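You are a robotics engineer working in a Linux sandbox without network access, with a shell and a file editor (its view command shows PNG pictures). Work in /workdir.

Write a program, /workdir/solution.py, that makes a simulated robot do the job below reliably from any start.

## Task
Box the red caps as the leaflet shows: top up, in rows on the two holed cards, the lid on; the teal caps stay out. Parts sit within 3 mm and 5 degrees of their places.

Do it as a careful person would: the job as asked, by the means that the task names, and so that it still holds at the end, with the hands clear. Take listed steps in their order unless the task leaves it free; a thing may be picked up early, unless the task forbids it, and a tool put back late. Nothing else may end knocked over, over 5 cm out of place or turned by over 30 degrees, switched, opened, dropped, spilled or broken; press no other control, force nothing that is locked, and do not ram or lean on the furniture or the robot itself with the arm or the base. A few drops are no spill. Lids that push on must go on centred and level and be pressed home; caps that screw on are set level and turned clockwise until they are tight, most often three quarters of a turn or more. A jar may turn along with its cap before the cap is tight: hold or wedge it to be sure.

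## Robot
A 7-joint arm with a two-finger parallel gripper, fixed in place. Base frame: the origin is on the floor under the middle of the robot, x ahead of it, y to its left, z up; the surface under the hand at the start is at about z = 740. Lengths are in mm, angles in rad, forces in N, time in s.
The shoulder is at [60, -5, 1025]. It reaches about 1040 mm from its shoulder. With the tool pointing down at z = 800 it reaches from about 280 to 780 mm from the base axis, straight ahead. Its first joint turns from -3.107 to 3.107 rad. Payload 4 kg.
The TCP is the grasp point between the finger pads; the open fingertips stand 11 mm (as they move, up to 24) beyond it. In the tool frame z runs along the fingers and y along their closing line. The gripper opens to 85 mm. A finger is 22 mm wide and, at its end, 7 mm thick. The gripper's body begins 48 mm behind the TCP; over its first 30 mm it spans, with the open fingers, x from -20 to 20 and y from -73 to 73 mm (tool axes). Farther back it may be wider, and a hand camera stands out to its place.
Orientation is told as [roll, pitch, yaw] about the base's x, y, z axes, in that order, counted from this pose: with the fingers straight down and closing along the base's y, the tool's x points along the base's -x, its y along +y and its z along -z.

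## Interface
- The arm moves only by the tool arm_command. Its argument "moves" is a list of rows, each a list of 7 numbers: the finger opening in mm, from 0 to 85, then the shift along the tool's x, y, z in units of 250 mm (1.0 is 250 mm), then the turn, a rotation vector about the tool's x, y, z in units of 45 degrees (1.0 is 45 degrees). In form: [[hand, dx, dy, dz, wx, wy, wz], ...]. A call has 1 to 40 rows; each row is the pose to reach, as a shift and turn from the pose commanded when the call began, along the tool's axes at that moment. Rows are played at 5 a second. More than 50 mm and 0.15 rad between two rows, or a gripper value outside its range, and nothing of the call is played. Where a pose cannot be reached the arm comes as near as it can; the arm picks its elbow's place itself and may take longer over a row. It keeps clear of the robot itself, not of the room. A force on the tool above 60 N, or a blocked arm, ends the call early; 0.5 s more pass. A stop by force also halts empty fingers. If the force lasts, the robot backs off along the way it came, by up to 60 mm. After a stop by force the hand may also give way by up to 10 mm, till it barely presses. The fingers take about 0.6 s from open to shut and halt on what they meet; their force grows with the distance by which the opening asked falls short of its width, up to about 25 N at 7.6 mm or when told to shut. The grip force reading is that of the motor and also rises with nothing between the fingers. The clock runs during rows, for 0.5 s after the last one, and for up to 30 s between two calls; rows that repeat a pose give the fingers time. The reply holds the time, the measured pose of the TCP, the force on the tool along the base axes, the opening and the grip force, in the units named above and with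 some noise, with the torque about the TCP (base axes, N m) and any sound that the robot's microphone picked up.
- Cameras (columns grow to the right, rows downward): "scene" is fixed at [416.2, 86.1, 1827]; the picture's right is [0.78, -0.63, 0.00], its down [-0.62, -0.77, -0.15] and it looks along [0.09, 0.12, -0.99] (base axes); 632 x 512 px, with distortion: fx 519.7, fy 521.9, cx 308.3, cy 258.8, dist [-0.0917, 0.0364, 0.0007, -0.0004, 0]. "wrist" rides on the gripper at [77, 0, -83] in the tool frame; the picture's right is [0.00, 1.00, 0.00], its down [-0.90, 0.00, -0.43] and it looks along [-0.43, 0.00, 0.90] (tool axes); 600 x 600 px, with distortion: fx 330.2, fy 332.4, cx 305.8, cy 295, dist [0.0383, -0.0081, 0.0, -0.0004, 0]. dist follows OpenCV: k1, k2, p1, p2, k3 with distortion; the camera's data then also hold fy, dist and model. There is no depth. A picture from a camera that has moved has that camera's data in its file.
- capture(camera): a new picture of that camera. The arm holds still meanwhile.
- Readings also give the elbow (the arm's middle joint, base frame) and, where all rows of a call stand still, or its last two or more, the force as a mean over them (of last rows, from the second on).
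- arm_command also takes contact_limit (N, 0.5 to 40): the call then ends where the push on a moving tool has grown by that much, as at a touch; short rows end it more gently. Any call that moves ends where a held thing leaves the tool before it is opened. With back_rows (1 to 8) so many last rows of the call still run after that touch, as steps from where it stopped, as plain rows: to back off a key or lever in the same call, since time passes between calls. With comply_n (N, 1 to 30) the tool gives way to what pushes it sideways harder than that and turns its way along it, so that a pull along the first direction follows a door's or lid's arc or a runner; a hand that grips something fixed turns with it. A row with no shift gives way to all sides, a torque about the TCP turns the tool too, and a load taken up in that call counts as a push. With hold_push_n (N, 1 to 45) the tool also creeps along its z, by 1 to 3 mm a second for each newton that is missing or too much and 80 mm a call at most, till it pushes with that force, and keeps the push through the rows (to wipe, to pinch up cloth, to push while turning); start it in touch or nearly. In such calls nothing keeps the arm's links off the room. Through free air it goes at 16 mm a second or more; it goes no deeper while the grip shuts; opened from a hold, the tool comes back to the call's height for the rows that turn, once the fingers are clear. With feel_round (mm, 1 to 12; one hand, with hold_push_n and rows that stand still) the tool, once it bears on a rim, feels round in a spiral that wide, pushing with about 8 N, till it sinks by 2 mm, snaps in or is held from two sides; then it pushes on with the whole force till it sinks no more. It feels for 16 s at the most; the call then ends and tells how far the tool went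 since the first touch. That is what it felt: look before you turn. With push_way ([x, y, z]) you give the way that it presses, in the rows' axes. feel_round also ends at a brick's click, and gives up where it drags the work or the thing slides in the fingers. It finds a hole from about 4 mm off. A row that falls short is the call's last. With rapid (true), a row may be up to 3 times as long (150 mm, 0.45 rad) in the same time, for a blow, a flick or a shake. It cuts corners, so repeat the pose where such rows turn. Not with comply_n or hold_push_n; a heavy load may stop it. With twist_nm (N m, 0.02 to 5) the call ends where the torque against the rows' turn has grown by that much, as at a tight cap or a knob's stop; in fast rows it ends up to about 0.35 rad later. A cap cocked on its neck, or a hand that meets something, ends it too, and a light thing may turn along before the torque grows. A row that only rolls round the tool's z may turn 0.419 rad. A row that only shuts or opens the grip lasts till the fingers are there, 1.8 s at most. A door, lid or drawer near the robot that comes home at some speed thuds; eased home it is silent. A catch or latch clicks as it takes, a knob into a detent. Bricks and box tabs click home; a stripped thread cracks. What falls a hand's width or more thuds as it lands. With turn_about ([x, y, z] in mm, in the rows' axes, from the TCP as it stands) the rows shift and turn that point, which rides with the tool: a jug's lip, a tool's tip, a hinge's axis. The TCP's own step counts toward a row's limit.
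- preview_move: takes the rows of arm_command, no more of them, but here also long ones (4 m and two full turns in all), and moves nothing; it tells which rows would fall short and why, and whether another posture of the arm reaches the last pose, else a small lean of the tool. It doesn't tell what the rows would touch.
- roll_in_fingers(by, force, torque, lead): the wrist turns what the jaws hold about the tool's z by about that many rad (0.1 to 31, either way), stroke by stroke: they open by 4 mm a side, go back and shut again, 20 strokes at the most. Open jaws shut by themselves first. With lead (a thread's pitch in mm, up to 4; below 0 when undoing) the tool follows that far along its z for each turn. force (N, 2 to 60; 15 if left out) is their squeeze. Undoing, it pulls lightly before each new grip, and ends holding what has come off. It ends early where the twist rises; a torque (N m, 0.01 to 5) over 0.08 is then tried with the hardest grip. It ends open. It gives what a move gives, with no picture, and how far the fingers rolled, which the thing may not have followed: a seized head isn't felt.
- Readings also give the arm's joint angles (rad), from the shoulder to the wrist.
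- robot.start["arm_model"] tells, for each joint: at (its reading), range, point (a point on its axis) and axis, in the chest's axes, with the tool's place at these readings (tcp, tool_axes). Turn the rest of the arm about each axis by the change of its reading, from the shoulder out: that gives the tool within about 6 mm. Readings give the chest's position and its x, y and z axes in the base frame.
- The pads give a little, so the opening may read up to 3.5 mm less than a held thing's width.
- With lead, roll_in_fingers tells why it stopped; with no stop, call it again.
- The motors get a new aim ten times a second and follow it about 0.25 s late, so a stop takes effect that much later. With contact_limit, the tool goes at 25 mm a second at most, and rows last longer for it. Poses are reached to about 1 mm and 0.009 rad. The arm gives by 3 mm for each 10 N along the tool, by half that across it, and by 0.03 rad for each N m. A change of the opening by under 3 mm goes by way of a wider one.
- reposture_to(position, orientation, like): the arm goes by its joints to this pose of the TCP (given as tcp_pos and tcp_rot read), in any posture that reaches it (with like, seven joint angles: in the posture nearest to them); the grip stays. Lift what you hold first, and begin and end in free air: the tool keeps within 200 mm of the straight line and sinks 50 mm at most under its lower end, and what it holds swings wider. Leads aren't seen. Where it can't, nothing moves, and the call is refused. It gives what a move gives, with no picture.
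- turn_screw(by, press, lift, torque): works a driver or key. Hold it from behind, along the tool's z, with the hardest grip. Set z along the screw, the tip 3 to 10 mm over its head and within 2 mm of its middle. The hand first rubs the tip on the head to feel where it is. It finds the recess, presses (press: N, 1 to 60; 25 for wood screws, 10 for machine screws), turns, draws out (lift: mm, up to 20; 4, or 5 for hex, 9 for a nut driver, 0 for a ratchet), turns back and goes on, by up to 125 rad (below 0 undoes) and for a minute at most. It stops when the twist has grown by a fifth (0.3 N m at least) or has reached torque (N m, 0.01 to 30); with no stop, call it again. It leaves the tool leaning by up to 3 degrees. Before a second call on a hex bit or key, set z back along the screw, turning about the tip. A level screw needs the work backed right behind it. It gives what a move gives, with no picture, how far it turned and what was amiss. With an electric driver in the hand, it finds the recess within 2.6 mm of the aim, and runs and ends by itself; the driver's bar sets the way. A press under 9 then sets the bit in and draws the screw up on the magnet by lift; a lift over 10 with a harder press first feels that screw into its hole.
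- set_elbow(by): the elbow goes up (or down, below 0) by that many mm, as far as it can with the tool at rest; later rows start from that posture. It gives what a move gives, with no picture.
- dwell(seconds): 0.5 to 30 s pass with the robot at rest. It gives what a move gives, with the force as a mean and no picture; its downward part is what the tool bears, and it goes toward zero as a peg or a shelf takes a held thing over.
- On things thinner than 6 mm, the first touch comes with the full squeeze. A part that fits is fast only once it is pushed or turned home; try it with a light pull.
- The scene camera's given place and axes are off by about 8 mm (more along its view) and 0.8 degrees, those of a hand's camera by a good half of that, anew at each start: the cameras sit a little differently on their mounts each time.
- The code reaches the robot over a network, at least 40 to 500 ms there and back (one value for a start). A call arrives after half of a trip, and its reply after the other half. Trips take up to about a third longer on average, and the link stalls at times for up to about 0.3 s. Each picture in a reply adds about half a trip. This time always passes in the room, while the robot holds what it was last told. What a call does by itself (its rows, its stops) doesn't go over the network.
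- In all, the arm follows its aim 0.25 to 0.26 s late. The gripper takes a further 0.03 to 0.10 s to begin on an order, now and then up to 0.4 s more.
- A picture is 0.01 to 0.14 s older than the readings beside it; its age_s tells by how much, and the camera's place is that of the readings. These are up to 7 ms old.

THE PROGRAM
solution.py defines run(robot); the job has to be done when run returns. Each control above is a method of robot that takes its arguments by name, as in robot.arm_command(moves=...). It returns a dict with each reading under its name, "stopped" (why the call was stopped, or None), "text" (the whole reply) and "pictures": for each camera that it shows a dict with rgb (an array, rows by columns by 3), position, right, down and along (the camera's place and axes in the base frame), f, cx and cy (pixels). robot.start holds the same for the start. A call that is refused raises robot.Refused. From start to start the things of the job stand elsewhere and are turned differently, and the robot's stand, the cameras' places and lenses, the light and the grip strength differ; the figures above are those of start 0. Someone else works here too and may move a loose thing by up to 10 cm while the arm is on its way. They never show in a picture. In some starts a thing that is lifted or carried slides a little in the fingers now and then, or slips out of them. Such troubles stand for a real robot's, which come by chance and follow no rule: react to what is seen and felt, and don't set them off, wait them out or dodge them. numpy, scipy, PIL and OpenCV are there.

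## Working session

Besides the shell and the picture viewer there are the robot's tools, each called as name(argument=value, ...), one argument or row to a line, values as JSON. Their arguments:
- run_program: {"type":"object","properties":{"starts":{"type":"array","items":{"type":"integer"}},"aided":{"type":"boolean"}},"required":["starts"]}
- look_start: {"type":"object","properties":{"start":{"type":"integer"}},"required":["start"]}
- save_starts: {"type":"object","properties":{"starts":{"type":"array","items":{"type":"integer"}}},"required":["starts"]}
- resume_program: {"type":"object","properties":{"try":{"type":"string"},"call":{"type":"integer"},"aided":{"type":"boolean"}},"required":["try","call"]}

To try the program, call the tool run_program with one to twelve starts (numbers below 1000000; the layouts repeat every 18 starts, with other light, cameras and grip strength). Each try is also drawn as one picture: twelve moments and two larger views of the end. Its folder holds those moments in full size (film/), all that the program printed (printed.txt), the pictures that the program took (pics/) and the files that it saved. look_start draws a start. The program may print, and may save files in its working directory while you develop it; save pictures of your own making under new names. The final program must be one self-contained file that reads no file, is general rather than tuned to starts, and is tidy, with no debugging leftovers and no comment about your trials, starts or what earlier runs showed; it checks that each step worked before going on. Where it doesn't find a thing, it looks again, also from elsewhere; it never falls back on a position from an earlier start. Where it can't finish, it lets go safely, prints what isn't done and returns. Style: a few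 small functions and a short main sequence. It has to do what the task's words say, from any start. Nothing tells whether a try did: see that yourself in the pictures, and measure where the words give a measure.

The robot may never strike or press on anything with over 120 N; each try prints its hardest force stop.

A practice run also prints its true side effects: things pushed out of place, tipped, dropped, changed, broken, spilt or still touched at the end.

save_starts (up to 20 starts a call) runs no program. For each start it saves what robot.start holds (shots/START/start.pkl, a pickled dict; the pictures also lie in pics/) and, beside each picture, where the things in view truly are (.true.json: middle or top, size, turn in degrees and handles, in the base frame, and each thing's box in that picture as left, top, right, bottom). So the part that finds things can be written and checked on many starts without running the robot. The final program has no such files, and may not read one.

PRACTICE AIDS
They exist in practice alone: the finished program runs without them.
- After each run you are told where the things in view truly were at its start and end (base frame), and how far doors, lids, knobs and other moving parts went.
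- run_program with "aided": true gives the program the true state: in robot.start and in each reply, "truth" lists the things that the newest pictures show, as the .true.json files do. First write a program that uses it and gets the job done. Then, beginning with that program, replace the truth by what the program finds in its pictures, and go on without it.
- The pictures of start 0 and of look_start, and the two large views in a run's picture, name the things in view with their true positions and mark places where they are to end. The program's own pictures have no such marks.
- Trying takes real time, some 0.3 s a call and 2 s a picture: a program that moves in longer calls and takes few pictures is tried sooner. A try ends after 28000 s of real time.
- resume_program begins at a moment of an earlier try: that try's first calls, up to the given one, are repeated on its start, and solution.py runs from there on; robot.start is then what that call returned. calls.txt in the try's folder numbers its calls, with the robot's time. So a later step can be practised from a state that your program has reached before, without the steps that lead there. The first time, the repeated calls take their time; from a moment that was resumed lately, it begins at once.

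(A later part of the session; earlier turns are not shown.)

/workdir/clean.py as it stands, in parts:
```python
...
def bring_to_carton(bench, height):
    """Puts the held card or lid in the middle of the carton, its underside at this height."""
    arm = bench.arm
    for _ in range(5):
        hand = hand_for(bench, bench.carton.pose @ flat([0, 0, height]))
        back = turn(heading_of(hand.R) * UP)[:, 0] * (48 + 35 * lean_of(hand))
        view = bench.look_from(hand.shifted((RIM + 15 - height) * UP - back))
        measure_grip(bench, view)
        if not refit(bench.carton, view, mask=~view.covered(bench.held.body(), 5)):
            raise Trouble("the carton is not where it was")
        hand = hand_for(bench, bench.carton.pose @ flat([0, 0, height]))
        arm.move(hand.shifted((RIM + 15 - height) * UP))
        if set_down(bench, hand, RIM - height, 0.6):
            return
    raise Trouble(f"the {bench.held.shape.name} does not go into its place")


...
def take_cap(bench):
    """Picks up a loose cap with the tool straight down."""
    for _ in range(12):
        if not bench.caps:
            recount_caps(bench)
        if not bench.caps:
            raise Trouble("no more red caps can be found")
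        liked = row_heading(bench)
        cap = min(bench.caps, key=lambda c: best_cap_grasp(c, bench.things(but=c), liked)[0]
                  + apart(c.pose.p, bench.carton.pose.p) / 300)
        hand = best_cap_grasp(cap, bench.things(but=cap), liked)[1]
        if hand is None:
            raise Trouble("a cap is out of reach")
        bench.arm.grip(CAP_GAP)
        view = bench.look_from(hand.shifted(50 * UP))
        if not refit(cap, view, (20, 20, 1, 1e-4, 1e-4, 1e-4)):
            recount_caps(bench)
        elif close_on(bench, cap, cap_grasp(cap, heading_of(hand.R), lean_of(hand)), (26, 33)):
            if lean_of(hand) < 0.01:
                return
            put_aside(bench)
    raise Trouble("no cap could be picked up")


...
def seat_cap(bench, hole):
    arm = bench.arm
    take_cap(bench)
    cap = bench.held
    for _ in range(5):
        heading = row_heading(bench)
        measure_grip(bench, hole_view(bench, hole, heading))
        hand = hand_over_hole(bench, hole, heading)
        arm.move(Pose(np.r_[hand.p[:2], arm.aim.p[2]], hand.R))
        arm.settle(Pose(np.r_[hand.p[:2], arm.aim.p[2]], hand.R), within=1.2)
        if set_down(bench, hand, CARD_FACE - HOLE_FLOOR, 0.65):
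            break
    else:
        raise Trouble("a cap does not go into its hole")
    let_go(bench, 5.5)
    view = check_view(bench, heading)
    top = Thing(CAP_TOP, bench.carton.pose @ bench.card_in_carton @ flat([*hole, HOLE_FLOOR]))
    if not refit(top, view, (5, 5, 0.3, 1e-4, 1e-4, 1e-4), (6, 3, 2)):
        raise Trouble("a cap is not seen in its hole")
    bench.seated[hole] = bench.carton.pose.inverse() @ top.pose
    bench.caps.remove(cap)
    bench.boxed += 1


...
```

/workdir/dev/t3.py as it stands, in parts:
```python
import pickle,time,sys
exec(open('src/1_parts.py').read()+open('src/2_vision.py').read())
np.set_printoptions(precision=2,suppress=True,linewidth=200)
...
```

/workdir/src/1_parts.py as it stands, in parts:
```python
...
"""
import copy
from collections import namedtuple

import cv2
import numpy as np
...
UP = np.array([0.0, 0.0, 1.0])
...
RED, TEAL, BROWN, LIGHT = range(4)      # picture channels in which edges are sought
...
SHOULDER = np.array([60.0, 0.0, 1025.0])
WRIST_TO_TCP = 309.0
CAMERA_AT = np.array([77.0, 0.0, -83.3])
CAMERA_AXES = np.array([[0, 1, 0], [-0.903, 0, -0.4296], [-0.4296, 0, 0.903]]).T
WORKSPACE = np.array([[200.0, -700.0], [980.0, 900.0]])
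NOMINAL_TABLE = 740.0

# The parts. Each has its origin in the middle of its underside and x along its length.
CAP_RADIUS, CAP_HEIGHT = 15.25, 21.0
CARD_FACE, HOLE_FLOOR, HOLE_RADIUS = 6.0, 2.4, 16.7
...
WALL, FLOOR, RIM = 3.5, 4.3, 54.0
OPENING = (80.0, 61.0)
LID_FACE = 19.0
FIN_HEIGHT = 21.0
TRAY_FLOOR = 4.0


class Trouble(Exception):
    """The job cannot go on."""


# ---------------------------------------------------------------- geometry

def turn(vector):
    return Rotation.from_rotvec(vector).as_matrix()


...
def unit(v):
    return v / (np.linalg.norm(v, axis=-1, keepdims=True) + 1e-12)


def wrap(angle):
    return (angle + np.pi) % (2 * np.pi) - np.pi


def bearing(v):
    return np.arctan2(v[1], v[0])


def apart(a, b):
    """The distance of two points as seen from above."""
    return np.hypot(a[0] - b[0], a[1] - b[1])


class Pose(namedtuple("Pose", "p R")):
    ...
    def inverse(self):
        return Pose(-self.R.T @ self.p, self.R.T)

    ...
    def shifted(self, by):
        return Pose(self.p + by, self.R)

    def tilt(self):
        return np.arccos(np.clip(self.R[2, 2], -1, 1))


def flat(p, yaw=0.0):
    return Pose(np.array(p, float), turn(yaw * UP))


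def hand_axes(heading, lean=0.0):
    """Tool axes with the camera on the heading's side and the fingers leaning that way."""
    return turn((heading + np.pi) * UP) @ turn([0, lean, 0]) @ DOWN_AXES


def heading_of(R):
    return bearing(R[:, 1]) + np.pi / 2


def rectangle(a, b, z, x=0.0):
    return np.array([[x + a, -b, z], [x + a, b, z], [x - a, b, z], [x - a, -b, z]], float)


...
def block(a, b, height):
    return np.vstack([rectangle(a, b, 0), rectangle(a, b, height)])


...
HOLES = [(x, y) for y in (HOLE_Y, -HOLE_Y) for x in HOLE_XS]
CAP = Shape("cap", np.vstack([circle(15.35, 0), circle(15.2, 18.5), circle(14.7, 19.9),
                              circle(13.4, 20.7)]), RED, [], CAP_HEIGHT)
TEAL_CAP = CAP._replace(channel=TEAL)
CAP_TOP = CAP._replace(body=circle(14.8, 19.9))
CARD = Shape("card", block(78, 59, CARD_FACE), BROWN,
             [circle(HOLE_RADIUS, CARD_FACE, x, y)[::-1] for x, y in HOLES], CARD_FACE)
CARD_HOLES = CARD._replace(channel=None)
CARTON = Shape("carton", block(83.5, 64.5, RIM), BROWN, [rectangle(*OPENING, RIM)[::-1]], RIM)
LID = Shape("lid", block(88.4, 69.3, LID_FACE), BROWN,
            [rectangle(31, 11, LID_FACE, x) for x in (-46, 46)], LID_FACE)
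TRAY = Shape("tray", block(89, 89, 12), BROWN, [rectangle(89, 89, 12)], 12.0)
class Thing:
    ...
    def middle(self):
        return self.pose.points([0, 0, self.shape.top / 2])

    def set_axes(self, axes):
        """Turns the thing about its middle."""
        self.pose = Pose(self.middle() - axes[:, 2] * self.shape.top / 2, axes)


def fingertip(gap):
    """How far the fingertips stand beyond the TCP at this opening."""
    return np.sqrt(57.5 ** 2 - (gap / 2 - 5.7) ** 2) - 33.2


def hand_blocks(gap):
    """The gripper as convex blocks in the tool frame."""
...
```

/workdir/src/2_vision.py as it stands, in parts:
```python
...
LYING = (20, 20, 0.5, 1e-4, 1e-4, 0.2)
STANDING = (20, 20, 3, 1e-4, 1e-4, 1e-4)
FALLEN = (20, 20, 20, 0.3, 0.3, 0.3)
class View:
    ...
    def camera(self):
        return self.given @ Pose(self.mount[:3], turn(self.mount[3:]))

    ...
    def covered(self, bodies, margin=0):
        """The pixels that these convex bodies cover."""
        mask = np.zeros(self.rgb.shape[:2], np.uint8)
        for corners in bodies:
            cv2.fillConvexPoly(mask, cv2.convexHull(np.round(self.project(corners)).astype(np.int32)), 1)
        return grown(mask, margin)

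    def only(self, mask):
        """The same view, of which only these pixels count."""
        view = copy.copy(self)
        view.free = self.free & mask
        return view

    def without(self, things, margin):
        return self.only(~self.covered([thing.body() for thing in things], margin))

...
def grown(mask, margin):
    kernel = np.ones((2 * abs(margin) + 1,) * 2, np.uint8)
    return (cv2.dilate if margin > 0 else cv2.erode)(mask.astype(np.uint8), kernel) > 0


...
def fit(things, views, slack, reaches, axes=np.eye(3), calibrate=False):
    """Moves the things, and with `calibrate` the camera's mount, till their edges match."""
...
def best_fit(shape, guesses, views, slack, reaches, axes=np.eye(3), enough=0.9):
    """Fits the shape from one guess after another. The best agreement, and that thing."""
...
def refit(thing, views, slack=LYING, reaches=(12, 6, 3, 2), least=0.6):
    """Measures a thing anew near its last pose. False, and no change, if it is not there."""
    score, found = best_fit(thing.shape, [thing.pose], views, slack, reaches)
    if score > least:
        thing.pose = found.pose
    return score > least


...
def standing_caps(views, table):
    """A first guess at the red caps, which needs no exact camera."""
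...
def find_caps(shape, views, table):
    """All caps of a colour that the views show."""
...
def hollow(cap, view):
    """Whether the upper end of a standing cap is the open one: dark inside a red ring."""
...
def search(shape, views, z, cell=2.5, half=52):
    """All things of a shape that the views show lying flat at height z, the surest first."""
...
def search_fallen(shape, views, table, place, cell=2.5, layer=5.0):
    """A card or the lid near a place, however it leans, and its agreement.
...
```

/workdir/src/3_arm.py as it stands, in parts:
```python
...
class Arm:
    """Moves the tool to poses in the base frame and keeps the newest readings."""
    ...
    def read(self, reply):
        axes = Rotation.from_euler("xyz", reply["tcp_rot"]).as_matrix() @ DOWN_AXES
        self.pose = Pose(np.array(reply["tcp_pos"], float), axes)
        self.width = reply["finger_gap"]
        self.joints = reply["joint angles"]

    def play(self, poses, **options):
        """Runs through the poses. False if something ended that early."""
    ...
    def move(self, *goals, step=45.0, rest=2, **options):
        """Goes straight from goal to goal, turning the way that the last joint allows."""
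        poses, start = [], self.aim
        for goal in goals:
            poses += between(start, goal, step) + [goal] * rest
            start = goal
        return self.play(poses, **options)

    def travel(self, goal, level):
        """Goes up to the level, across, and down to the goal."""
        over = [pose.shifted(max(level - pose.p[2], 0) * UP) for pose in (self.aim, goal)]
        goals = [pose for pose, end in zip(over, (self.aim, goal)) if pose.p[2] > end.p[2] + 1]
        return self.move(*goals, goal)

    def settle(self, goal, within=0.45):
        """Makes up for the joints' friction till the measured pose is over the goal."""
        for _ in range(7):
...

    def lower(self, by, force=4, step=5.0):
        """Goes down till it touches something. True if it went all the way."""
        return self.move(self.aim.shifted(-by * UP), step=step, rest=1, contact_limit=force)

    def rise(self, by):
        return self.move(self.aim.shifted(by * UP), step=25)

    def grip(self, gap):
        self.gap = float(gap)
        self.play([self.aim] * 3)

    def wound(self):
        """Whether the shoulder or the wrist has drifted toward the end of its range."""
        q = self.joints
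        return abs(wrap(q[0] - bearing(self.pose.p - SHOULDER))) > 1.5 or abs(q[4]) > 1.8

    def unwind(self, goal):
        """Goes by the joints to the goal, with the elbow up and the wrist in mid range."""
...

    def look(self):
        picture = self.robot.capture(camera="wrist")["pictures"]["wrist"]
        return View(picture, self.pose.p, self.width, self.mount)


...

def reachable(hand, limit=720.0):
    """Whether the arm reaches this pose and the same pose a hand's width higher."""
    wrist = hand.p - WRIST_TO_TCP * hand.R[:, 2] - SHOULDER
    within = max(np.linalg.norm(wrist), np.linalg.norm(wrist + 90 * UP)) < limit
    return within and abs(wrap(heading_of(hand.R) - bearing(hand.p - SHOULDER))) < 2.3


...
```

View /workdir/v/a.png

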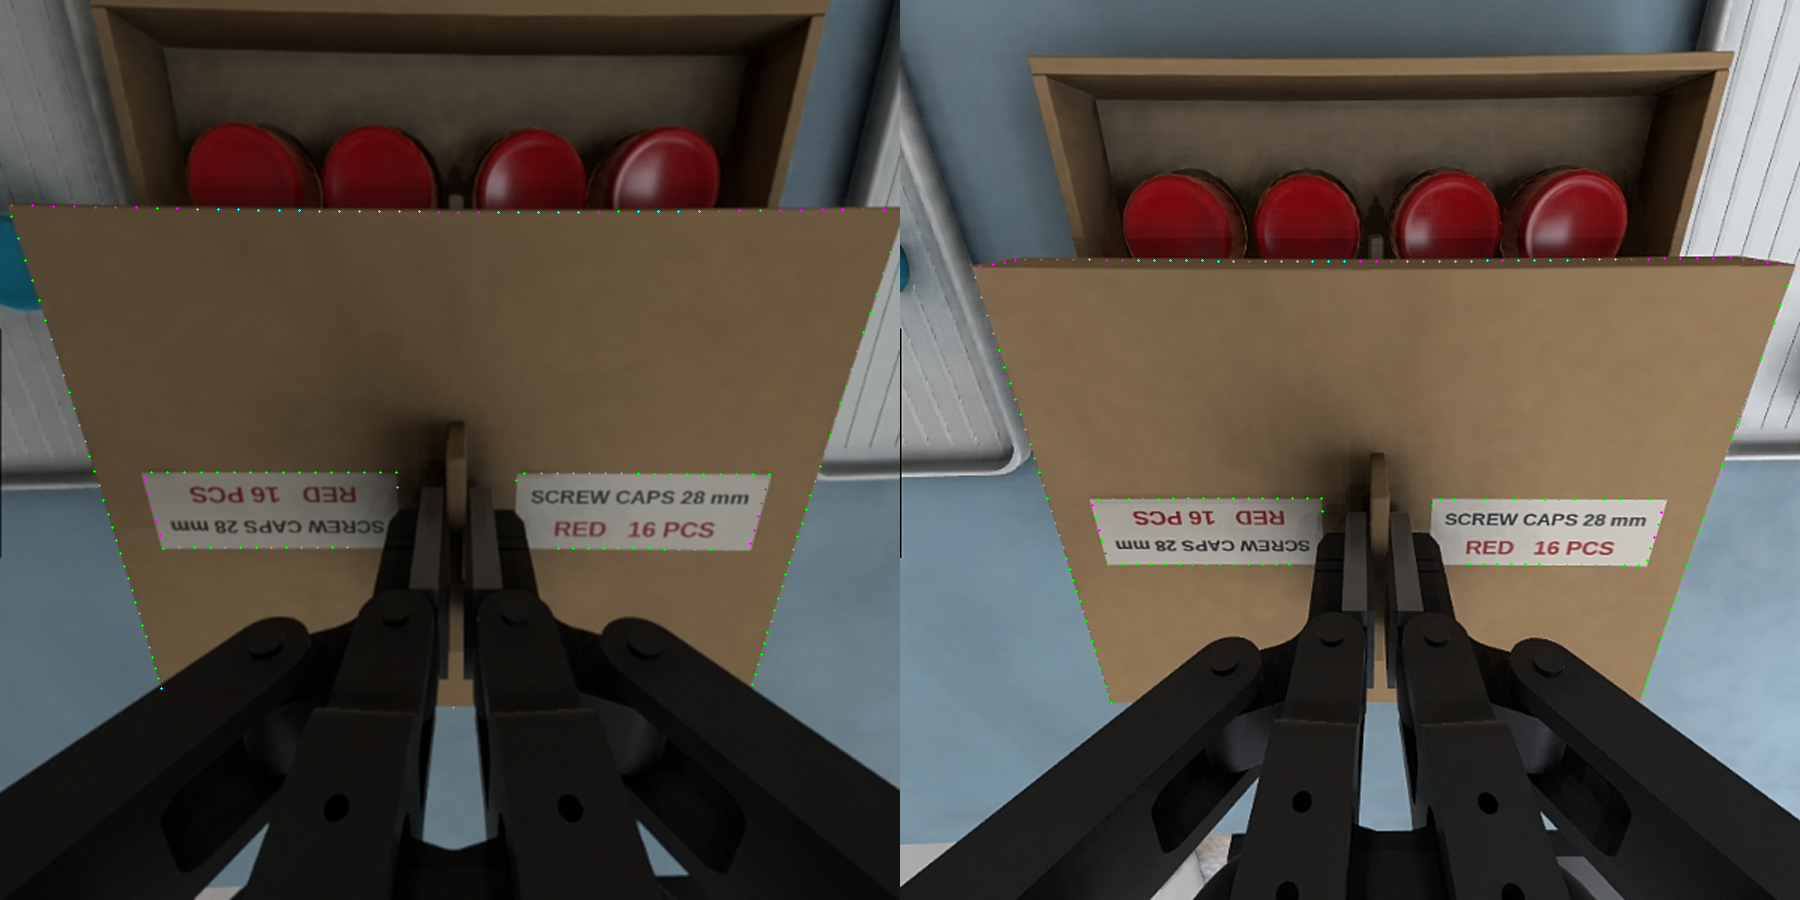

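```bash
cd /workdir && python3 - <<'E'
s=open('src/3_arm.py').read()
head=s[:s.index('def reachable(')]
head=head.replace('''    def travel(self, goal, level):
        """Goes up to the level, across, and down to the goal."""
        over = [pose.shifted(max(level - pose.p[2], 0) * UP) for pose in (self.aim, goal)]
        goals = [pose for pose, end in zip(over, (self.aim, goal)) if pose.p[2] > end.p[2] + 1]
        return self.move(*goals, goal)

    def settle(self, goal, within=0.45):
''','''    def travel(self, goal, level, step):
        """Goes up to the level, across, and down to the goal."""
        corners = [end.lifted_to(level) for end in (self.aim, goal) if end.p[2] < level - 1]
        return self.move(*corners, goal, step=step)

    def settle(self, goal, within):
''').replace('''    def lower(self, by, force=4, step=5.0):
        """Goes down till it touches something. True if it went all the way."""
        return self.move(self.aim.shifted(-by * UP), step=step, rest=1, contact_limit=force)

    def rise(self, by):
        return self.move(self.aim.shifted(by * UP), step=25)
''','''    def feel(self, by, force=4, step=5.0):
        """Shifts the tool till it touches something. True if it went all the way."""
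        return self.move(self.aim.shifted(by), step=step, rest=1, contact_limit=force)
''').replace('''    def look(self):
        picture''','''    def look(self):
        self.play([self.aim])
        picture''')
tail='''def wrist_of(hand):
    return hand.p - WRIST_TO_TCP * hand.R[:, 2]


def reachable(hand, limit=720.0):
    """Whether the arm reaches this pose and the same pose a hand's width higher."""
    spans = [np.linalg.norm(wrist_of(hand) + z * UP - SHOULDER) for z in (0, 90)]
    return 250 < min(spans) and max(spans) < limit and abs(wrap(heading_of(hand.R) - bearing(hand.p - SHOULDER))) < 2.3


def camera_pose(place, heading, lean, distance=0.0, row=0.0):
    """The tool pose with the camera this far from a place, which shows `row` below the picture's middle."""
    axes = hand_axes(heading, lean)
    sight = CAMERA_AXES @ unit(np.array([0, row, 1]))
    return Pose(np.array(place, float) - axes @ (CAMERA_AT + distance * sight), axes)


def facing(heading, place):
    """Of a heading and its opposite, the one that points away from the robot at this place."""
    return heading if np.cos(heading - bearing(place - SHOULDER)) > 0 else heading + np.pi


# ---------------------------------------------------------------- grasps

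CAP_GAP, FIN_GAP = 39.0, 24.0
LEANS = np.radians([-25, 62])       # as far as the hand can lean just above the table


def hand_points(gap):
    """Points all over the gripper and its camera."""
    blocks = hand_blocks(gap) + [block(24, 24, 30) + CAMERA_AT - 22 * UP, block(42, 42, 110) - 195 * UP]
    t = np.linspace(0, 1, 7)[:, None, None, None]
    return np.unique(np.vstack([(b * t + b[:, None] * (1 - t)).reshape(-1, 3) for b in blocks]).round(), axis=0)


def distance_to(thing, points):
    """The least distance from the points to a thing that they come down on from above."""
    x, y, z = thing.pose.inverse().points(points).T
    if thing.shape.name == "cap":
        return np.maximum(np.hypot(x, y) - CAP_RADIUS, np.abs(z - CAP_HEIGHT / 2) - CAP_HEIGHT / 2).min()
    a, b, top = thing.shape.body.max(0)
    side = np.maximum(np.abs(x) - a, np.abs(y) - b)
    if thing.shape is CARTON or thing.shape is TRAY:
        return np.maximum(np.maximum(side, -side - (WALL if thing.shape is CARTON else 8)), z - top).min()
    fin = np.maximum(np.maximum(np.abs(x) - 2, np.abs(y) - 26), z - top - FIN_HEIGHT)
    return np.minimum(np.maximum(side, z - top), fin).min()


def room_for(hand, points, others):
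    """How near the hand comes to other things, counted up to 5 mm."""
    points = hand.points(points)
    return min([5.0] + [distance_to(t, points) for t in others if apart(t.pose.p, hand.p) < 300])


def upright_lean(axis):
    """The hand's lean that stands a held cap upright, given the cap's axis in the tool frame."""
    return np.arctan2(axis[0], -axis[2])


def cap_grasp(cap, axes):
    """The pads take the cap near the end that is, or is to come, uppermost."""
    axis = cap.pose.R[:, 2]
    pads = cap.middle() + 6 * (axis if axis[2] > -0.7 else -axis)
    return Pose(pads - axes[:, 2] * (fingertip(2 * CAP_RADIUS) - 4.5), axes)


def cap_grasps(cap, liked):
    """The grasps on a cap's round side, each with a cost for the handling that it takes, cheapest first."""
    axis, grasps = cap.pose.R[:, 2], []
    headings = liked + np.radians(np.arange(0, 360, 15)) if abs(axis[2]) > 0.98 else bearing(axis) + np.array([0, np.pi])
    for heading in headings:
        for lean in np.radians([-25, -12, 0, *range(10, 56, 4)]):
            axes = hand_axes(heading, lean)
            needed = upright_lean(axis @ axes)
            cost = (4 * (abs(needed) > 0.05) + 3 * abs(needed) + 10 * abs(needed - np.clip(needed, *LEANS))
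                    + 3 * abs(lean) + 0.2 * abs(wrap(heading - liked)))
            grasps.append((cost, cap_grasp(cap, axes)))
    return sorted(grasps, key=lambda grasp: grasp[0])


def fin_grasp(thing):
    """The grasp on the fin of a card or the lid that leans no more than the reach needs."""
    outward = np.pi / 2 * np.sign(thing.pose.R[:2, 1] @ (thing.pose.p - SHOULDER)[:2])
    for limit in (715, 728):
        for lean in np.radians(np.arange(0, 50, 2)):
            for heading in (outward, -outward):
                axes = hand_axes(heading, lean)
                tip = (thing.shape.top + 3) * UP + np.sin(lean) * (turn(heading * UP) @ [10, 0, 11])
                hand = thing.pose @ Pose(tip - axes[:, 2] * fingertip(WALL), axes)
                if reachable(hand, limit):
                    return hand
    raise Trouble(f"the {thing.shape.name} is out of reach")


'''
open('src/3_arm.py','w').write(head+tail)
p=open('src/1_parts.py').read()
p=p.replace('''    def tilt(self):''','''    def lifted_to(self, level):
        return self.shifted(max(level - self.p[2], 0) * UP)

    def tilt(self):''').replace('''class Trouble(Exception):
    """The job cannot go on."""
''','''class Trouble(Exception):
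    """A step did not work."""


class CartonGone(Trouble):
    """The carton is not where it was."""
''').replace('''        self.pose = Pose(self.middle() - axes[:, 2] * self.shape.top / 2, axes)
''','''        self.pose = Pose(self.middle() - axes[:, 2] * self.shape.top / 2, axes)

    def beyond(self, place):
        """How far a place lies outside the thing's ground plan."""
        return np.max(np.abs(self.pose.inverse().points(place)[:2]) - self.shape.body.max(0)[:2])
''')
open('src/1_parts.py','w').write(p)
E
cat > src/4_bench.py <<'E'
# ---------------------------------------------------------------- knowing where things are

class Bench:
    """The arm and what is known of the things on the table."""

    def __init__(self, robot):
        self.arm = Arm(robot)
        self.table = NOMINAL_TABLE
        self.middle = 80.0                  # the y that the work lies around
        self.carton = self.lid = None
        self.cards, self.caps = [], []      # those not yet in their places
        self.others = []                    # trays and teal caps
        self.layers = 0                     # how many cards are in
        self.card, self.filled = None, []   # the upper one's pose in the carton, and its holes with caps
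        self.held = self.grip = self.source = None      # a thing, its pose in the hand, and where it lay
        self.troubles = 0

    def boxed_caps(self):
        return [Thing(CAP, self.carton.pose @ self.card @ flat([*hole, HOLE_FLOOR])) for hole in self.filled]

    def things(self, but=None):
        boxed = [Thing(CARD, self.carton.pose @ self.card), *self.boxed_caps()] if self.layers else []
        return [t for t in [self.carton, self.lid, *self.cards, *self.caps, *self.others, *boxed] if t and t is not but]

    def allows(self, hand):
        """Whether the arm reaches a pose with its wrist still over the work."""
        return reachable(hand) and abs(wrist_of(hand)[1] - self.middle) < 500

    def check_grip(self):
        if self.held:
            self.held.pose = self.arm.pose @ self.grip
            if self.arm.width < (20 if self.held.shape is CAP else 0.8):
                name, self.held = self.held.shape.name, None
                raise Trouble(f"a {name} slipped out of the fingers")

    def travel(self, goal):
        """Goes to a pose at a level where the hand and its load pass over everything."""
        arm = self.arm
        points = np.vstack([hand_points(arm.gap), self.grip.points(self.held.shape.body) if self.held else np.zeros(3)])
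        top = max([self.table + RIM] + [thing.body()[:, 2].max() for thing in self.things(but=self.held)])
        level = top + FIN_HEIGHT + 8 - min((points @ end.R[2]).min() for end in (arm.aim, goal))
        for attempt in range(4):
            if attempt == 2:
                arm.move(arm.aim.lifted_to(level + 70))
                self.check_grip()
                arm.unwind(goal.lifted_to(level + 70))
            arrived = arm.travel(goal, level, 35 if self.held else 45)
            self.check_grip()
            if arrived and (attempt > 1 or not arm.wound()):
                return
        raise Trouble("the arm did not get where it had to go")

    def look_from(self, hand):
        self.travel(hand)
        view = self.arm.look()
        self.check_grip()
        return view


def overviews(bench, shift):
    """Pictures from above that together cover the table."""
    bench.arm.grip(85)
    places = [(520, -270, -0.5, 0.1), (640, -170, 0.9, 0.25), (640, 190, -0.4, 0.3), (490, 280, 0.7, 0.15)]
    return [bench.look_from(camera_pose([x + shift, bench.middle + y, bench.table + 440 + shift], heading, lean))
            for x, y, heading, lean in places]


def views_of(bench, place, distance, row=0.0, sides=((1.4, 0.0), (0.0, 0.0), (-1.4, 0.0))):
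    """Pictures of a place from several sides, each given as a turn and a lean, or as near to that as the arm gets."""
    views = []
    for side, lean in sides:
        hands = (camera_pose(place, bearing(place - SHOULDER) + side * (1 - t), lean + t * (0.9 - lean), distance, row)
                 for t in np.linspace(0, 1, 19))
        hand = next(filter(bench.allows, hands), None)
        if hand:
            views.append(bench.look_from(hand))
    return views


def rim_of(carton):
    return carton.pose.points([0, 0, RIM])


def measure(bench, thing, views, slack=LYING, reaches=(12, 6, 3, 2), least=0.68):
    """Measures the carton, the lid or a card by those of its edges that nothing hides. False if it is not there."""
    views = [view.only(~grown(view.patches[RED], 4)).without([bench.held] if bench.held else [], 8) for view in views]
    seen = Thing(thing.shape, thing.pose)
    if thing.shape is CARD and apart(thing.pose.p, bench.carton.pose.p) < 15:
        seen.shape = CARD_HOLES
        views = [view.only(view.covered([bench.carton.pose.points(rectangle(*OPENING, RIM))], -4)) for view in views]
    there = refit(seen, views, slack, reaches, least)
    thing.pose = seen.pose
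    return there


def relocate_carton(bench, views):
    carton = bench.carton
    if measure(bench, carton, views):
        return True
    for found in search(CARTON, [view.without([bench.held] if bench.held else [], 8) for view in views], bench.table):
        carton.pose = found.pose @ flat([0, 0, 0], np.pi * (found.pose.R[:, 0] @ carton.pose.R[:, 0] < 0))
        return True
    return False


def relocate(bench, thing, views):
    """Finds the lid or a loose card again: where it was, elsewhere on the table, in the carton, or leaning."""
    views = [view.without([card for card in bench.cards if card is not thing], 3) for view in views]

    def guesses():
        yield thing.pose
        yield from (found.pose for found in search(thing.shape, views, bench.table))
        yield bench.carton.pose @ flat([0, 0, card_height(bench.layers) if thing.shape is CARD else LID_HEIGHT])
        for place in (thing.pose, bench.source or thing.pose):
            score, fallen = search_fallen(thing.shape, views, bench.table, place.p)
            if score > 0.4:
                yield fallen.pose

    for guess in guesses():
        seen = Thing(thing.shape, guess)
        if measure(bench, seen, views) or measure(bench, seen, views, FALLEN, least=0.6):
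            thing.pose = seen.pose
            return


def take_stock(bench, views):
    """Lists the trays, the teal caps and the red caps that are not yet boxed."""
    parts = [bench.carton, bench.lid, *bench.cards]
    trays = [tray for tray in search(TRAY, views, bench.table) if all(apart(tray.pose.p, p.pose.p) > 60 for p in parts)]
    bench.others = trays + find_caps(TEAL_CAP, views, bench.table)
    bench.caps = find_caps(CAP, [view.without(bench.boxed_caps(), 3) for view in views], bench.table)


def survey(bench):
    """Finds all the things, and with them the table's height and the camera's place on the hand."""
    arm = bench.arm
    arm.unwind(camera_pose([610, bench.middle, bench.table + 500], 0.15, 0.3))
    views = [arm.look()]
    caps = standing_caps(views, bench.table)
    if caps:
        bench.middle = np.mean(np.percentile([cap.pose.p[1] for cap in caps], [10, 90]))
    for shift in (0, 60, 30):
        views = views[:1] + overviews(bench, shift)
        caps = standing_caps(views, bench.table)
        fit(caps, views, STANDING, (10, 8, 5, 3, 2), calibrate=True)
        cartons, cards, lids = (search(shape, views, bench.table) for shape in (CARTON, CARD, LID))
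        if cartons and lids and len(cards) >= 2:
            break
    else:
        raise Trouble("the carton, the two cards and the lid were not all found")
    bench.carton, bench.cards, bench.lid = cartons[0], cards[:2], lids[0]
    bench.middle = bench.carton.pose.p[1]
    if bench.carton.pose.R[:, 1] @ (bench.carton.pose.p - SHOULDER) < 0:
        bench.carton.pose = bench.carton.pose @ flat([0, 0, 0], np.pi)
    views += views_of(bench, rim_of(bench.carton), 190, -0.2, ((1.4, 0.0), (1.4, 0.6), (-1.4, 0.0)))
    parts = [bench.carton, bench.lid, *bench.cards]
    fit(parts + caps, views, (20, 20, 3, 1e-4, 1e-4, 0.2), (5, 3, 2, 2), calibrate=True)
    bench.table = np.median([part.pose.p[2] for part in parts])
    take_stock(bench, views)


def look_again(bench):
    """Finds everything anew after a step that did not work."""
    views = overviews(bench, 60 * (bench.troubles % 2 == 0))
    relocate_carton(bench, views)
    views += views_of(bench, rim_of(bench.carton), 240, 0.0, ((1.4, 0.2), (0.0, 0.0), (-1.4, 0.2)))
    relocate_carton(bench, views[4:])
    for thing in [*bench.cards, bench.lid]:
        relocate(bench, thing, views)
    take_stock(bench, views)


def examine(bench, cap):
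    """Looks at a cap from three sides to learn how it lies."""
    bench.arm.grip(85)
    known = [other for other in bench.caps if other is not cap] + bench.boxed_caps()
    views = [view.without(known, 3) for view in views_of(bench, cap.middle(), 210)]
    found = [other for other in find_caps(CAP, views, bench.table) if apart(other.middle(), cap.middle()) < 40]
    if not found:
        raise Trouble("a cap is not where it was")
    axis, cap.pose = cap.pose.R[:, 2], found[0].pose
    if abs(cap.pose.R[2, 2]) > 0.5:
        axis = -UP if np.mean([hollow(cap, view) for view in views]) > 0.5 else UP
    if cap.pose.R[:, 2] @ axis < 0:
        cap.set_axes(cap.pose.R @ turn([np.pi, 0, 0]))
        refit(cap, views, FALLEN, (5, 3, 2))


E
cat > src/5_job.py <<'E'
# ---------------------------------------------------------------- taking and putting down

def close_on(bench, thing, hand, way, widths):
    """Comes in against `way` to the grasp and shuts the fingers on the thing."""
    arm = bench.arm
    if arm.move(hand.shifted(16 * way), step=10, contact_limit=4):
        arm.settle(hand.shifted(16 * way), within=1.0)
        arm.feel(way * (way @ (hand.p - arm.pose.p)))
        if way @ (arm.pose.p - hand.p) < 2:
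            arm.grip(0)
            if widths[0] < arm.width < widths[1]:
                bench.held, bench.grip, bench.source = thing, arm.pose.inverse() @ thing.pose, thing.pose
                return
            arm.grip(min(max(arm.width + 8, widths[1] + 6), 85))
    arm.move(arm.aim.shifted(40 * way), step=15)
    raise Trouble(f"a {thing.shape.name} could not be picked up")


def let_go(bench, by):
    bench.check_grip()
    bench.held = None
    bench.arm.grip(bench.arm.width + by)


def free_spot_for_cap(bench):
    """The tool pose that sets the held cap, as upright as the hand can, on an open part of the table."""
    things, points = bench.things(but=bench.held), hand_points(CAP_GAP)
    x, y = np.meshgrid(np.arange(360, 660, 15), bench.middle + np.arange(-330, 331, 15))
    spots = [p for p in np.c_[x.ravel(), y.ravel(), np.full(x.size, bench.table)] if 330 < apart(p, SHOULDER) < 600]
    lean = np.clip(upright_lean(bench.grip.R[:, 2]), *LEANS)
    for spot in sorted(spots, key=lambda p: 0.03 * apart(p, bench.arm.pose.p) - min([80] + [t.beyond(p) for t in things])):
        axes = hand_axes(bearing(spot - SHOULDER) + np.copysign(np.pi / 2, spot[1] - bench.middle), lean)
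        body = bench.grip.points(CAP.body) @ axes.T
        hand = Pose(spot - [*body.mean(0)[:2], body[:, 2].min()], axes)
        if bench.allows(hand) and room_for(hand, points, things) >= 5:
            return hand
    raise Trouble("there is no free place on the table")


def put_down(bench):
    """Puts a held cap on a free spot, and a card or the lid back where it lay."""
    thing = bench.held
    hand = free_spot_for_cap(bench) if thing.shape is CAP else bench.source @ bench.grip.inverse()
    bench.travel(hand.shifted(20 * UP))
    bench.arm.feel(-26 * UP, force=3, step=3)
    let_go(bench, 9)
    if thing.shape is CAP and thing.pose.tilt() < 0.55:
        thing.pose = flat([*thing.middle()[:2], bench.table])


def take_by_fin(bench, thing):
    """Picks up a card or the lid."""
    bench.arm.grip(FIN_GAP)
    view = bench.look_from(fin_grasp(thing).shifted(55 * thing.pose.R[:, 2]))
    if not (measure(bench, thing, [view]) or measure(bench, thing, [view], FALLEN, least=0.6)):
        raise Trouble(f"the {thing.shape.name} is not where it was")
    close_on(bench, thing, fin_grasp(thing), thing.pose.R[:, 2], (1, 7))


def row_heading(bench):
    return facing(bearing(bench.carton.pose.R[:, 0]), bench.carton.pose.p)


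def best_cap_grasp(bench, cap):
    """The grasp with the most room for the hand and the least handling, and its cost."""
    points, others, best = hand_points(CAP_GAP), bench.things(but=cap), (np.inf, None)
    for cost, hand in cap_grasps(cap, row_heading(bench)):
        if cost < best[0] and bench.allows(hand):
            room = room_for(hand, points, others)
            best = min(best, (cost + 5 - room + 30 * (room < 1), hand), key=lambda grasp: grasp[0])
    return best


def astray(bench, cap):
    """Whether a cap does anything but stand top up on the table or a tray."""
    on_part = any(part.beyond(cap.middle()) < 0 for part in [bench.carton, bench.lid, *bench.cards])
    return on_part or cap.pose.tilt() > 0.2 or abs(cap.pose.p[2] - bench.table - TRAY_FLOOR / 2) > 7


def hover_over(bench, cap):
    """Goes to above the grasp on a cap. That grasp and a picture from there."""
    hand = best_cap_grasp(bench, cap)[1]
    if hand is None:
        raise Trouble("a cap is out of reach")
    bench.arm.grip(CAP_GAP)
    return hand, bench.look_from(hand.shifted(50 * UP))


def stands_top_up(bench, cap, view):
    """Measures a cap that should stand on the table or a tray."""
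    cap.set_axes(np.eye(3))
    if not refit(cap, [view], STANDING, least=0.8) or hollow(cap, view):
        return False
    gap = min((bench.table + floor - cap.pose.p[2] for floor in (0, TRAY_FLOOR)), key=abs)
    cap.pose = cap.pose.shifted(gap * UP)
    return abs(gap) < 2.5 and refit(cap, [view], STANDING[:2] + (0.01,) + STANDING[3:], (4, 2))


def take_cap(bench):
    """Picks up a cap from straight above. One that cannot be taken so is first stood on a free spot."""
    for _ in range(8):
        if not bench.caps:
            raise Trouble("no more red caps can be found")
        cap = min(bench.caps, key=lambda c: best_cap_grasp(bench, c)[0] - 100 * astray(bench, c)
                  + apart(c.pose.p, bench.carton.pose.p) / 300)
        plain = not astray(bench, cap)
        if plain:
            hand, view = hover_over(bench, cap)
            plain = stands_top_up(bench, cap, view)
        if not plain:
            examine(bench, cap)
            hand, _ = hover_over(bench, cap)
        close_on(bench, cap, cap_grasp(cap, hand.R), UP, (26, 33))
        if plain and abs(upright_lean(bench.grip.R[:, 2])) < 0.05:
            return
        put_down(bench)
    raise Trouble("no cap could be stood upright")


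# ---------------------------------------------------------------- the job

def view_of_carton(bench, hand):
    """A picture with the carton measured in it."""
    view = bench.look_from(hand)
    if not measure(bench, bench.carton, [view], least=0.6):
        raise CartonGone("the carton is not where it was")
    return view


def view_from_above(bench):
    return view_of_carton(bench, camera_pose(rim_of(bench.carton), row_heading(bench), 0.0, 175, -0.2))


def measure_grip(bench, view):
    """Measures how the held thing sits in the fingers, in which it may have slid."""
    shape = bench.held.shape
    if shape is CAP:
        slides, slack, least = [(0, 0, 0)], (4, 1, 0.01, 1e-4, 1e-4, 1e-4), 0.68
    else:
        slides = [(x, z, pitch) for pitch in (0, -0.2, 0.2) for x in (0, -8, 8) for z in (0, 7)]
        slack, least, view = (10, 2, 10, 0.02, 0.2, 0.02), 0.6, view.only(~grown(view.patches[RED], 4))
    guesses = [view.hand @ Pose(np.array([x, 0, z]), turn([0, pitch, 0])) @ bench.grip for x, z, pitch in slides]
    score, seen = best_fit(shape, guesses, [view], slack, (16, 8, 4, 2, 2), view.hand.R, enough=0.8)
    if score < least:
        raise Trouble(f"a {shape.name} does not sit right in the fingers")
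    bench.grip = view.hand.inverse() @ seen.pose


def set_down(bench, hand):
    """Lowers the held thing to the hand's goal, taking aim at the carton's rim and just over the goal.

    True if it touched down at the goal's height.
    """
    arm = bench.arm
    arm.move(hand.lifted_to(arm.aim.p[2]))
    for height in (bench.table + RIM + 2.5 - (hand @ bench.grip).p[2], 6):
        free = arm.feel((hand.p[2] + height - arm.pose.p[2]) * UP, step=8)
        bench.check_grip()
        if not free:
            return False
        arm.settle(hand.shifted(height * UP), within=0.6)
    arm.feel((hand.p[2] - 4 - arm.pose.p[2]) * UP, force=3, step=2)
    bench.check_grip()
    if not -2.5 < arm.pose.p[2] - hand.p[2] < 1.6:
        return False
    if apart(arm.pose.p, hand.p) > 0.9:
        arm.settle(Pose(np.r_[hand.p[:2], arm.pose.p[2] + 0.6], hand.R), within=0.7)
    return True


def bring_to_carton(bench, height):
    """Sets the held card or lid down in the middle of the carton, either way round, its underside at this height."""
    def goal():
        place = np.r_[bench.carton.pose.p[:2], bench.table + height]
        hands = [Pose(place, bench.carton.pose.R @ turn(yaw * UP)) @ bench.grip.inverse() for yaw in (0, np.pi)]
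        return min(hands, key=lambda hand: abs(wrap(heading_of(hand.R) - bearing(place - SHOULDER))))

    for _ in range(3):
        hand = goal()
        back = turn(heading_of(hand.R) * UP)[:, 0] * (48 + 35 * hand.R[2, 0])
        measure_grip(bench, view_of_carton(bench, hand.shifted((RIM + 15 - height) * UP - back)))
        bench.arm.move(goal().shifted((RIM + 15 - height) * UP))
        if set_down(bench, goal()):
            return
    raise Trouble(f"the {bench.held.shape.name} does not go into its place")


def misplaced(bench, thing, height):
    """How far the corners of a card or the lid are from their places on the carton."""
    corners = rectangle(60, 40, 0)
    pose = bench.carton.pose.inverse() @ thing.pose
    return np.abs(pose.points(corners * np.sign(pose.R[0, 0])) - corners - height * UP).max()


def lay_card(bench):
    """Lays a card on the carton's floor or on the first layer of caps."""
    if not bench.held:
        take_by_fin(bench, min(bench.cards, key=lambda card: apart(card.pose.p, bench.carton.pose.p)))
    card, height = bench.held, card_height(bench.layers)
    bring_to_carton(bench, height)
    let_go(bench, 10)
    seen = measure(bench, card, [view_from_above(bench)], (3, 3, 2, 0.02, 0.02, 0.03), (5, 3, 2))
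    if not seen or misplaced(bench, card, height) > 1.6:
        raise Trouble("a card does not lie in its place")
    pose = bench.carton.pose.inverse() @ card.pose
    bench.card, bench.filled = pose @ flat([0, 0, 0], np.pi * (pose.R[0, 0] < 0)), []
    bench.cards.remove(card)
    bench.layers += 1


def hole_view(bench, hole, heading):
    """A picture of a hole past the held cap, with the carton and the card measured in it."""
    ahead = turn(heading * UP)[:, 0]
    place = bench.carton.pose.points([*hole, RIM + 54])
    place -= ahead * max(ahead @ (place - bench.carton.pose.p) + 10, 0)
    view = view_of_carton(bench, Pose(place, hand_axes(heading)))
    card = Thing(CARD, bench.carton.pose @ bench.card)
    measure(bench, card, [view], (1, 1, 0.01, 1e-4, 1e-4, 0.005), (5, 3, 2), least=0.6)
    bench.card = bench.carton.pose.inverse() @ card.pose
    return view


def seat_cap(bench, hole):
    """Stands a cap in a hole of the upper card."""
    if not bench.held:
        take_cap(bench)
    cap, heading = bench.held, row_heading(bench)
    for _ in range(3):
        measure_grip(bench, hole_view(bench, hole, heading))
        place = (bench.carton.pose @ bench.card).points([*hole, HOLE_FLOOR])
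        place[2] = bench.table + card_height(bench.layers - 1) + HOLE_FLOOR
        if set_down(bench, Pose(place - hand_axes(heading) @ bench.grip.p, hand_axes(heading))):
            let_go(bench, 5.5)
            bench.caps.remove(cap)
            bench.filled.append(hole)
            return
    raise Trouble("a cap does not go into its hole")


def check_caps(bench):
    """Makes sure that the caps on the upper card stand in their places. Any other counts as loose again."""
    view, wrong = view_from_above(bench), []
    for hole, cap in zip(bench.filled, bench.boxed_caps()):
        top = Thing(CAP_TOP, cap.pose)
        seen = refit(top, [view], (5, 5, 0.01, 1e-4, 1e-4, 1e-4), (6, 3, 2), least=0.45)
        if not seen or apart(bench.carton.pose.inverse().points(top.pose.p), hole) > 2.5:
            wrong.append(hole)
    if wrong:
        bench.filled = [hole for hole in bench.filled if hole not in wrong]
        raise Trouble("a cap does not stand in its place")


def fill_card(bench):
    """Fills the far row, then the near one, each from the camera's end so that the next hole shows."""
    if bench.filled and not bench.held:
        check_caps(bench)
    forward = np.cos(row_heading(bench) - bearing(bench.carton.pose.R[:, 0])) > 0
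    for hole in sorted(HOLES, key=lambda hole: (-hole[1], -hole[0] if forward else hole[0])):
        if hole not in bench.filled:
            seat_cap(bench, hole)
            check_caps(bench)


def close_lid(bench):
    """Puts the lid on and presses it home."""
    if not bench.held:
        take_by_fin(bench, bench.lid)
    bring_to_carton(bench, LID_HEIGHT)
    bench.arm.feel(-5 * UP, force=10, step=1)
    let_go(bench, 14)
    view = bench.look_from(camera_pose(rim_of(bench.carton), row_heading(bench), 0.0, 200, -0.2))
    seen = measure(bench, bench.lid, [view], (5, 5, 5, 0.05, 0.05, 0.05))
    if not seen or misplaced(bench, bench.lid, LID_HEIGHT) > 2.8:
        raise Trouble("the lid does not sit in its place")


def recover(bench, trouble):
    """Gets ready for another try. What the hand holds stays in it if only the carton has moved."""
    if bench.held and isinstance(trouble, CartonGone):
        if relocate_carton(bench, views_of(bench, rim_of(bench.carton), 330, -0.55)):
            return
    if bench.held:
        put_down(bench)
    look_again(bench)


def persist(bench, step):
    """Does a step, and after each trouble looks again and takes it up anew."""
    trouble = None
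    while bench.troubles <= MOST_TROUBLES:
        try:
            if trouble:
                recover(bench, trouble)
            return step(bench)
        except (Trouble, bench.arm.robot.Refused) as error:
            trouble = error
            bench.troubles += 1
            print(f"Trouble: {trouble}.")
    raise trouble


def give_up(bench):
    """Sets down whatever the hand holds and takes the hand away from the work."""
    arm = bench.arm
    with suppress(Trouble, arm.robot.Refused):
        if bench.held:
            put_down(bench)
    if bench.held:
        arm.feel((bench.table - arm.pose.p[2]) * UP, force=3)
        arm.grip(arm.width + 9)
    arm.move(arm.aim.lifted_to(bench.table + 180), step=25)


def run(robot):
    bench = Bench(robot)
    try:
        survey(bench)
        for _ in range(2):
            persist(bench, lay_card)
            persist(bench, fill_card)
        persist(bench, close_lid)
        print("Done: both cards and all 16 red caps are in the carton, and the lid is on.")
    except (Trouble, robot.Refused) as trouble:
        give_up(bench)
        boxed = 8 * max(bench.layers - 1, 0) + len(bench.filled)
        print(f"Not done: {trouble}. {bench.layers} of 2 cards and {boxed} of 16 caps are in; the lid is not on.")
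E
python3 - <<'E'
p=open('/workdir/src/1_parts.py').read()
p=p.replace("import copy\nfrom collections import namedtuple\n","import copy\nfrom collections import namedtuple\nfrom contextlib import suppress\n")
p=p.replace("NOMINAL_TABLE = 740.0\n","NOMINAL_TABLE = 740.0\nMOST_TROUBLES = 16\n")
p=p.replace("LID_FACE = 19.0\n","LID_FACE = 19.0\nLID_HEIGHT = RIM + WALL - LID_FACE      # of its lower edge, once it is on\n")
p=p.replace('''def fingertip(gap):''','''def card_height(layer):
    return FLOOR + layer * (HOLE_FLOOR + CAP_HEIGHT)


def fingertip(gap):''')
open('/workdir/src/1_parts.py','w').write(p)
E
tail -c 300 src/1_parts.py | cat -A | tail -3; tail -c 200 src/2_vision.py | cat -A | tail -3
```

```text
            for half, profile in profiles for side in (-1, 1)]$
$
$
    return best_fit(shape, [Pose(*pair) for pair in zip(*poses(best))], views, FALLEN, (5, 3, 2, 2))$
$
$
```

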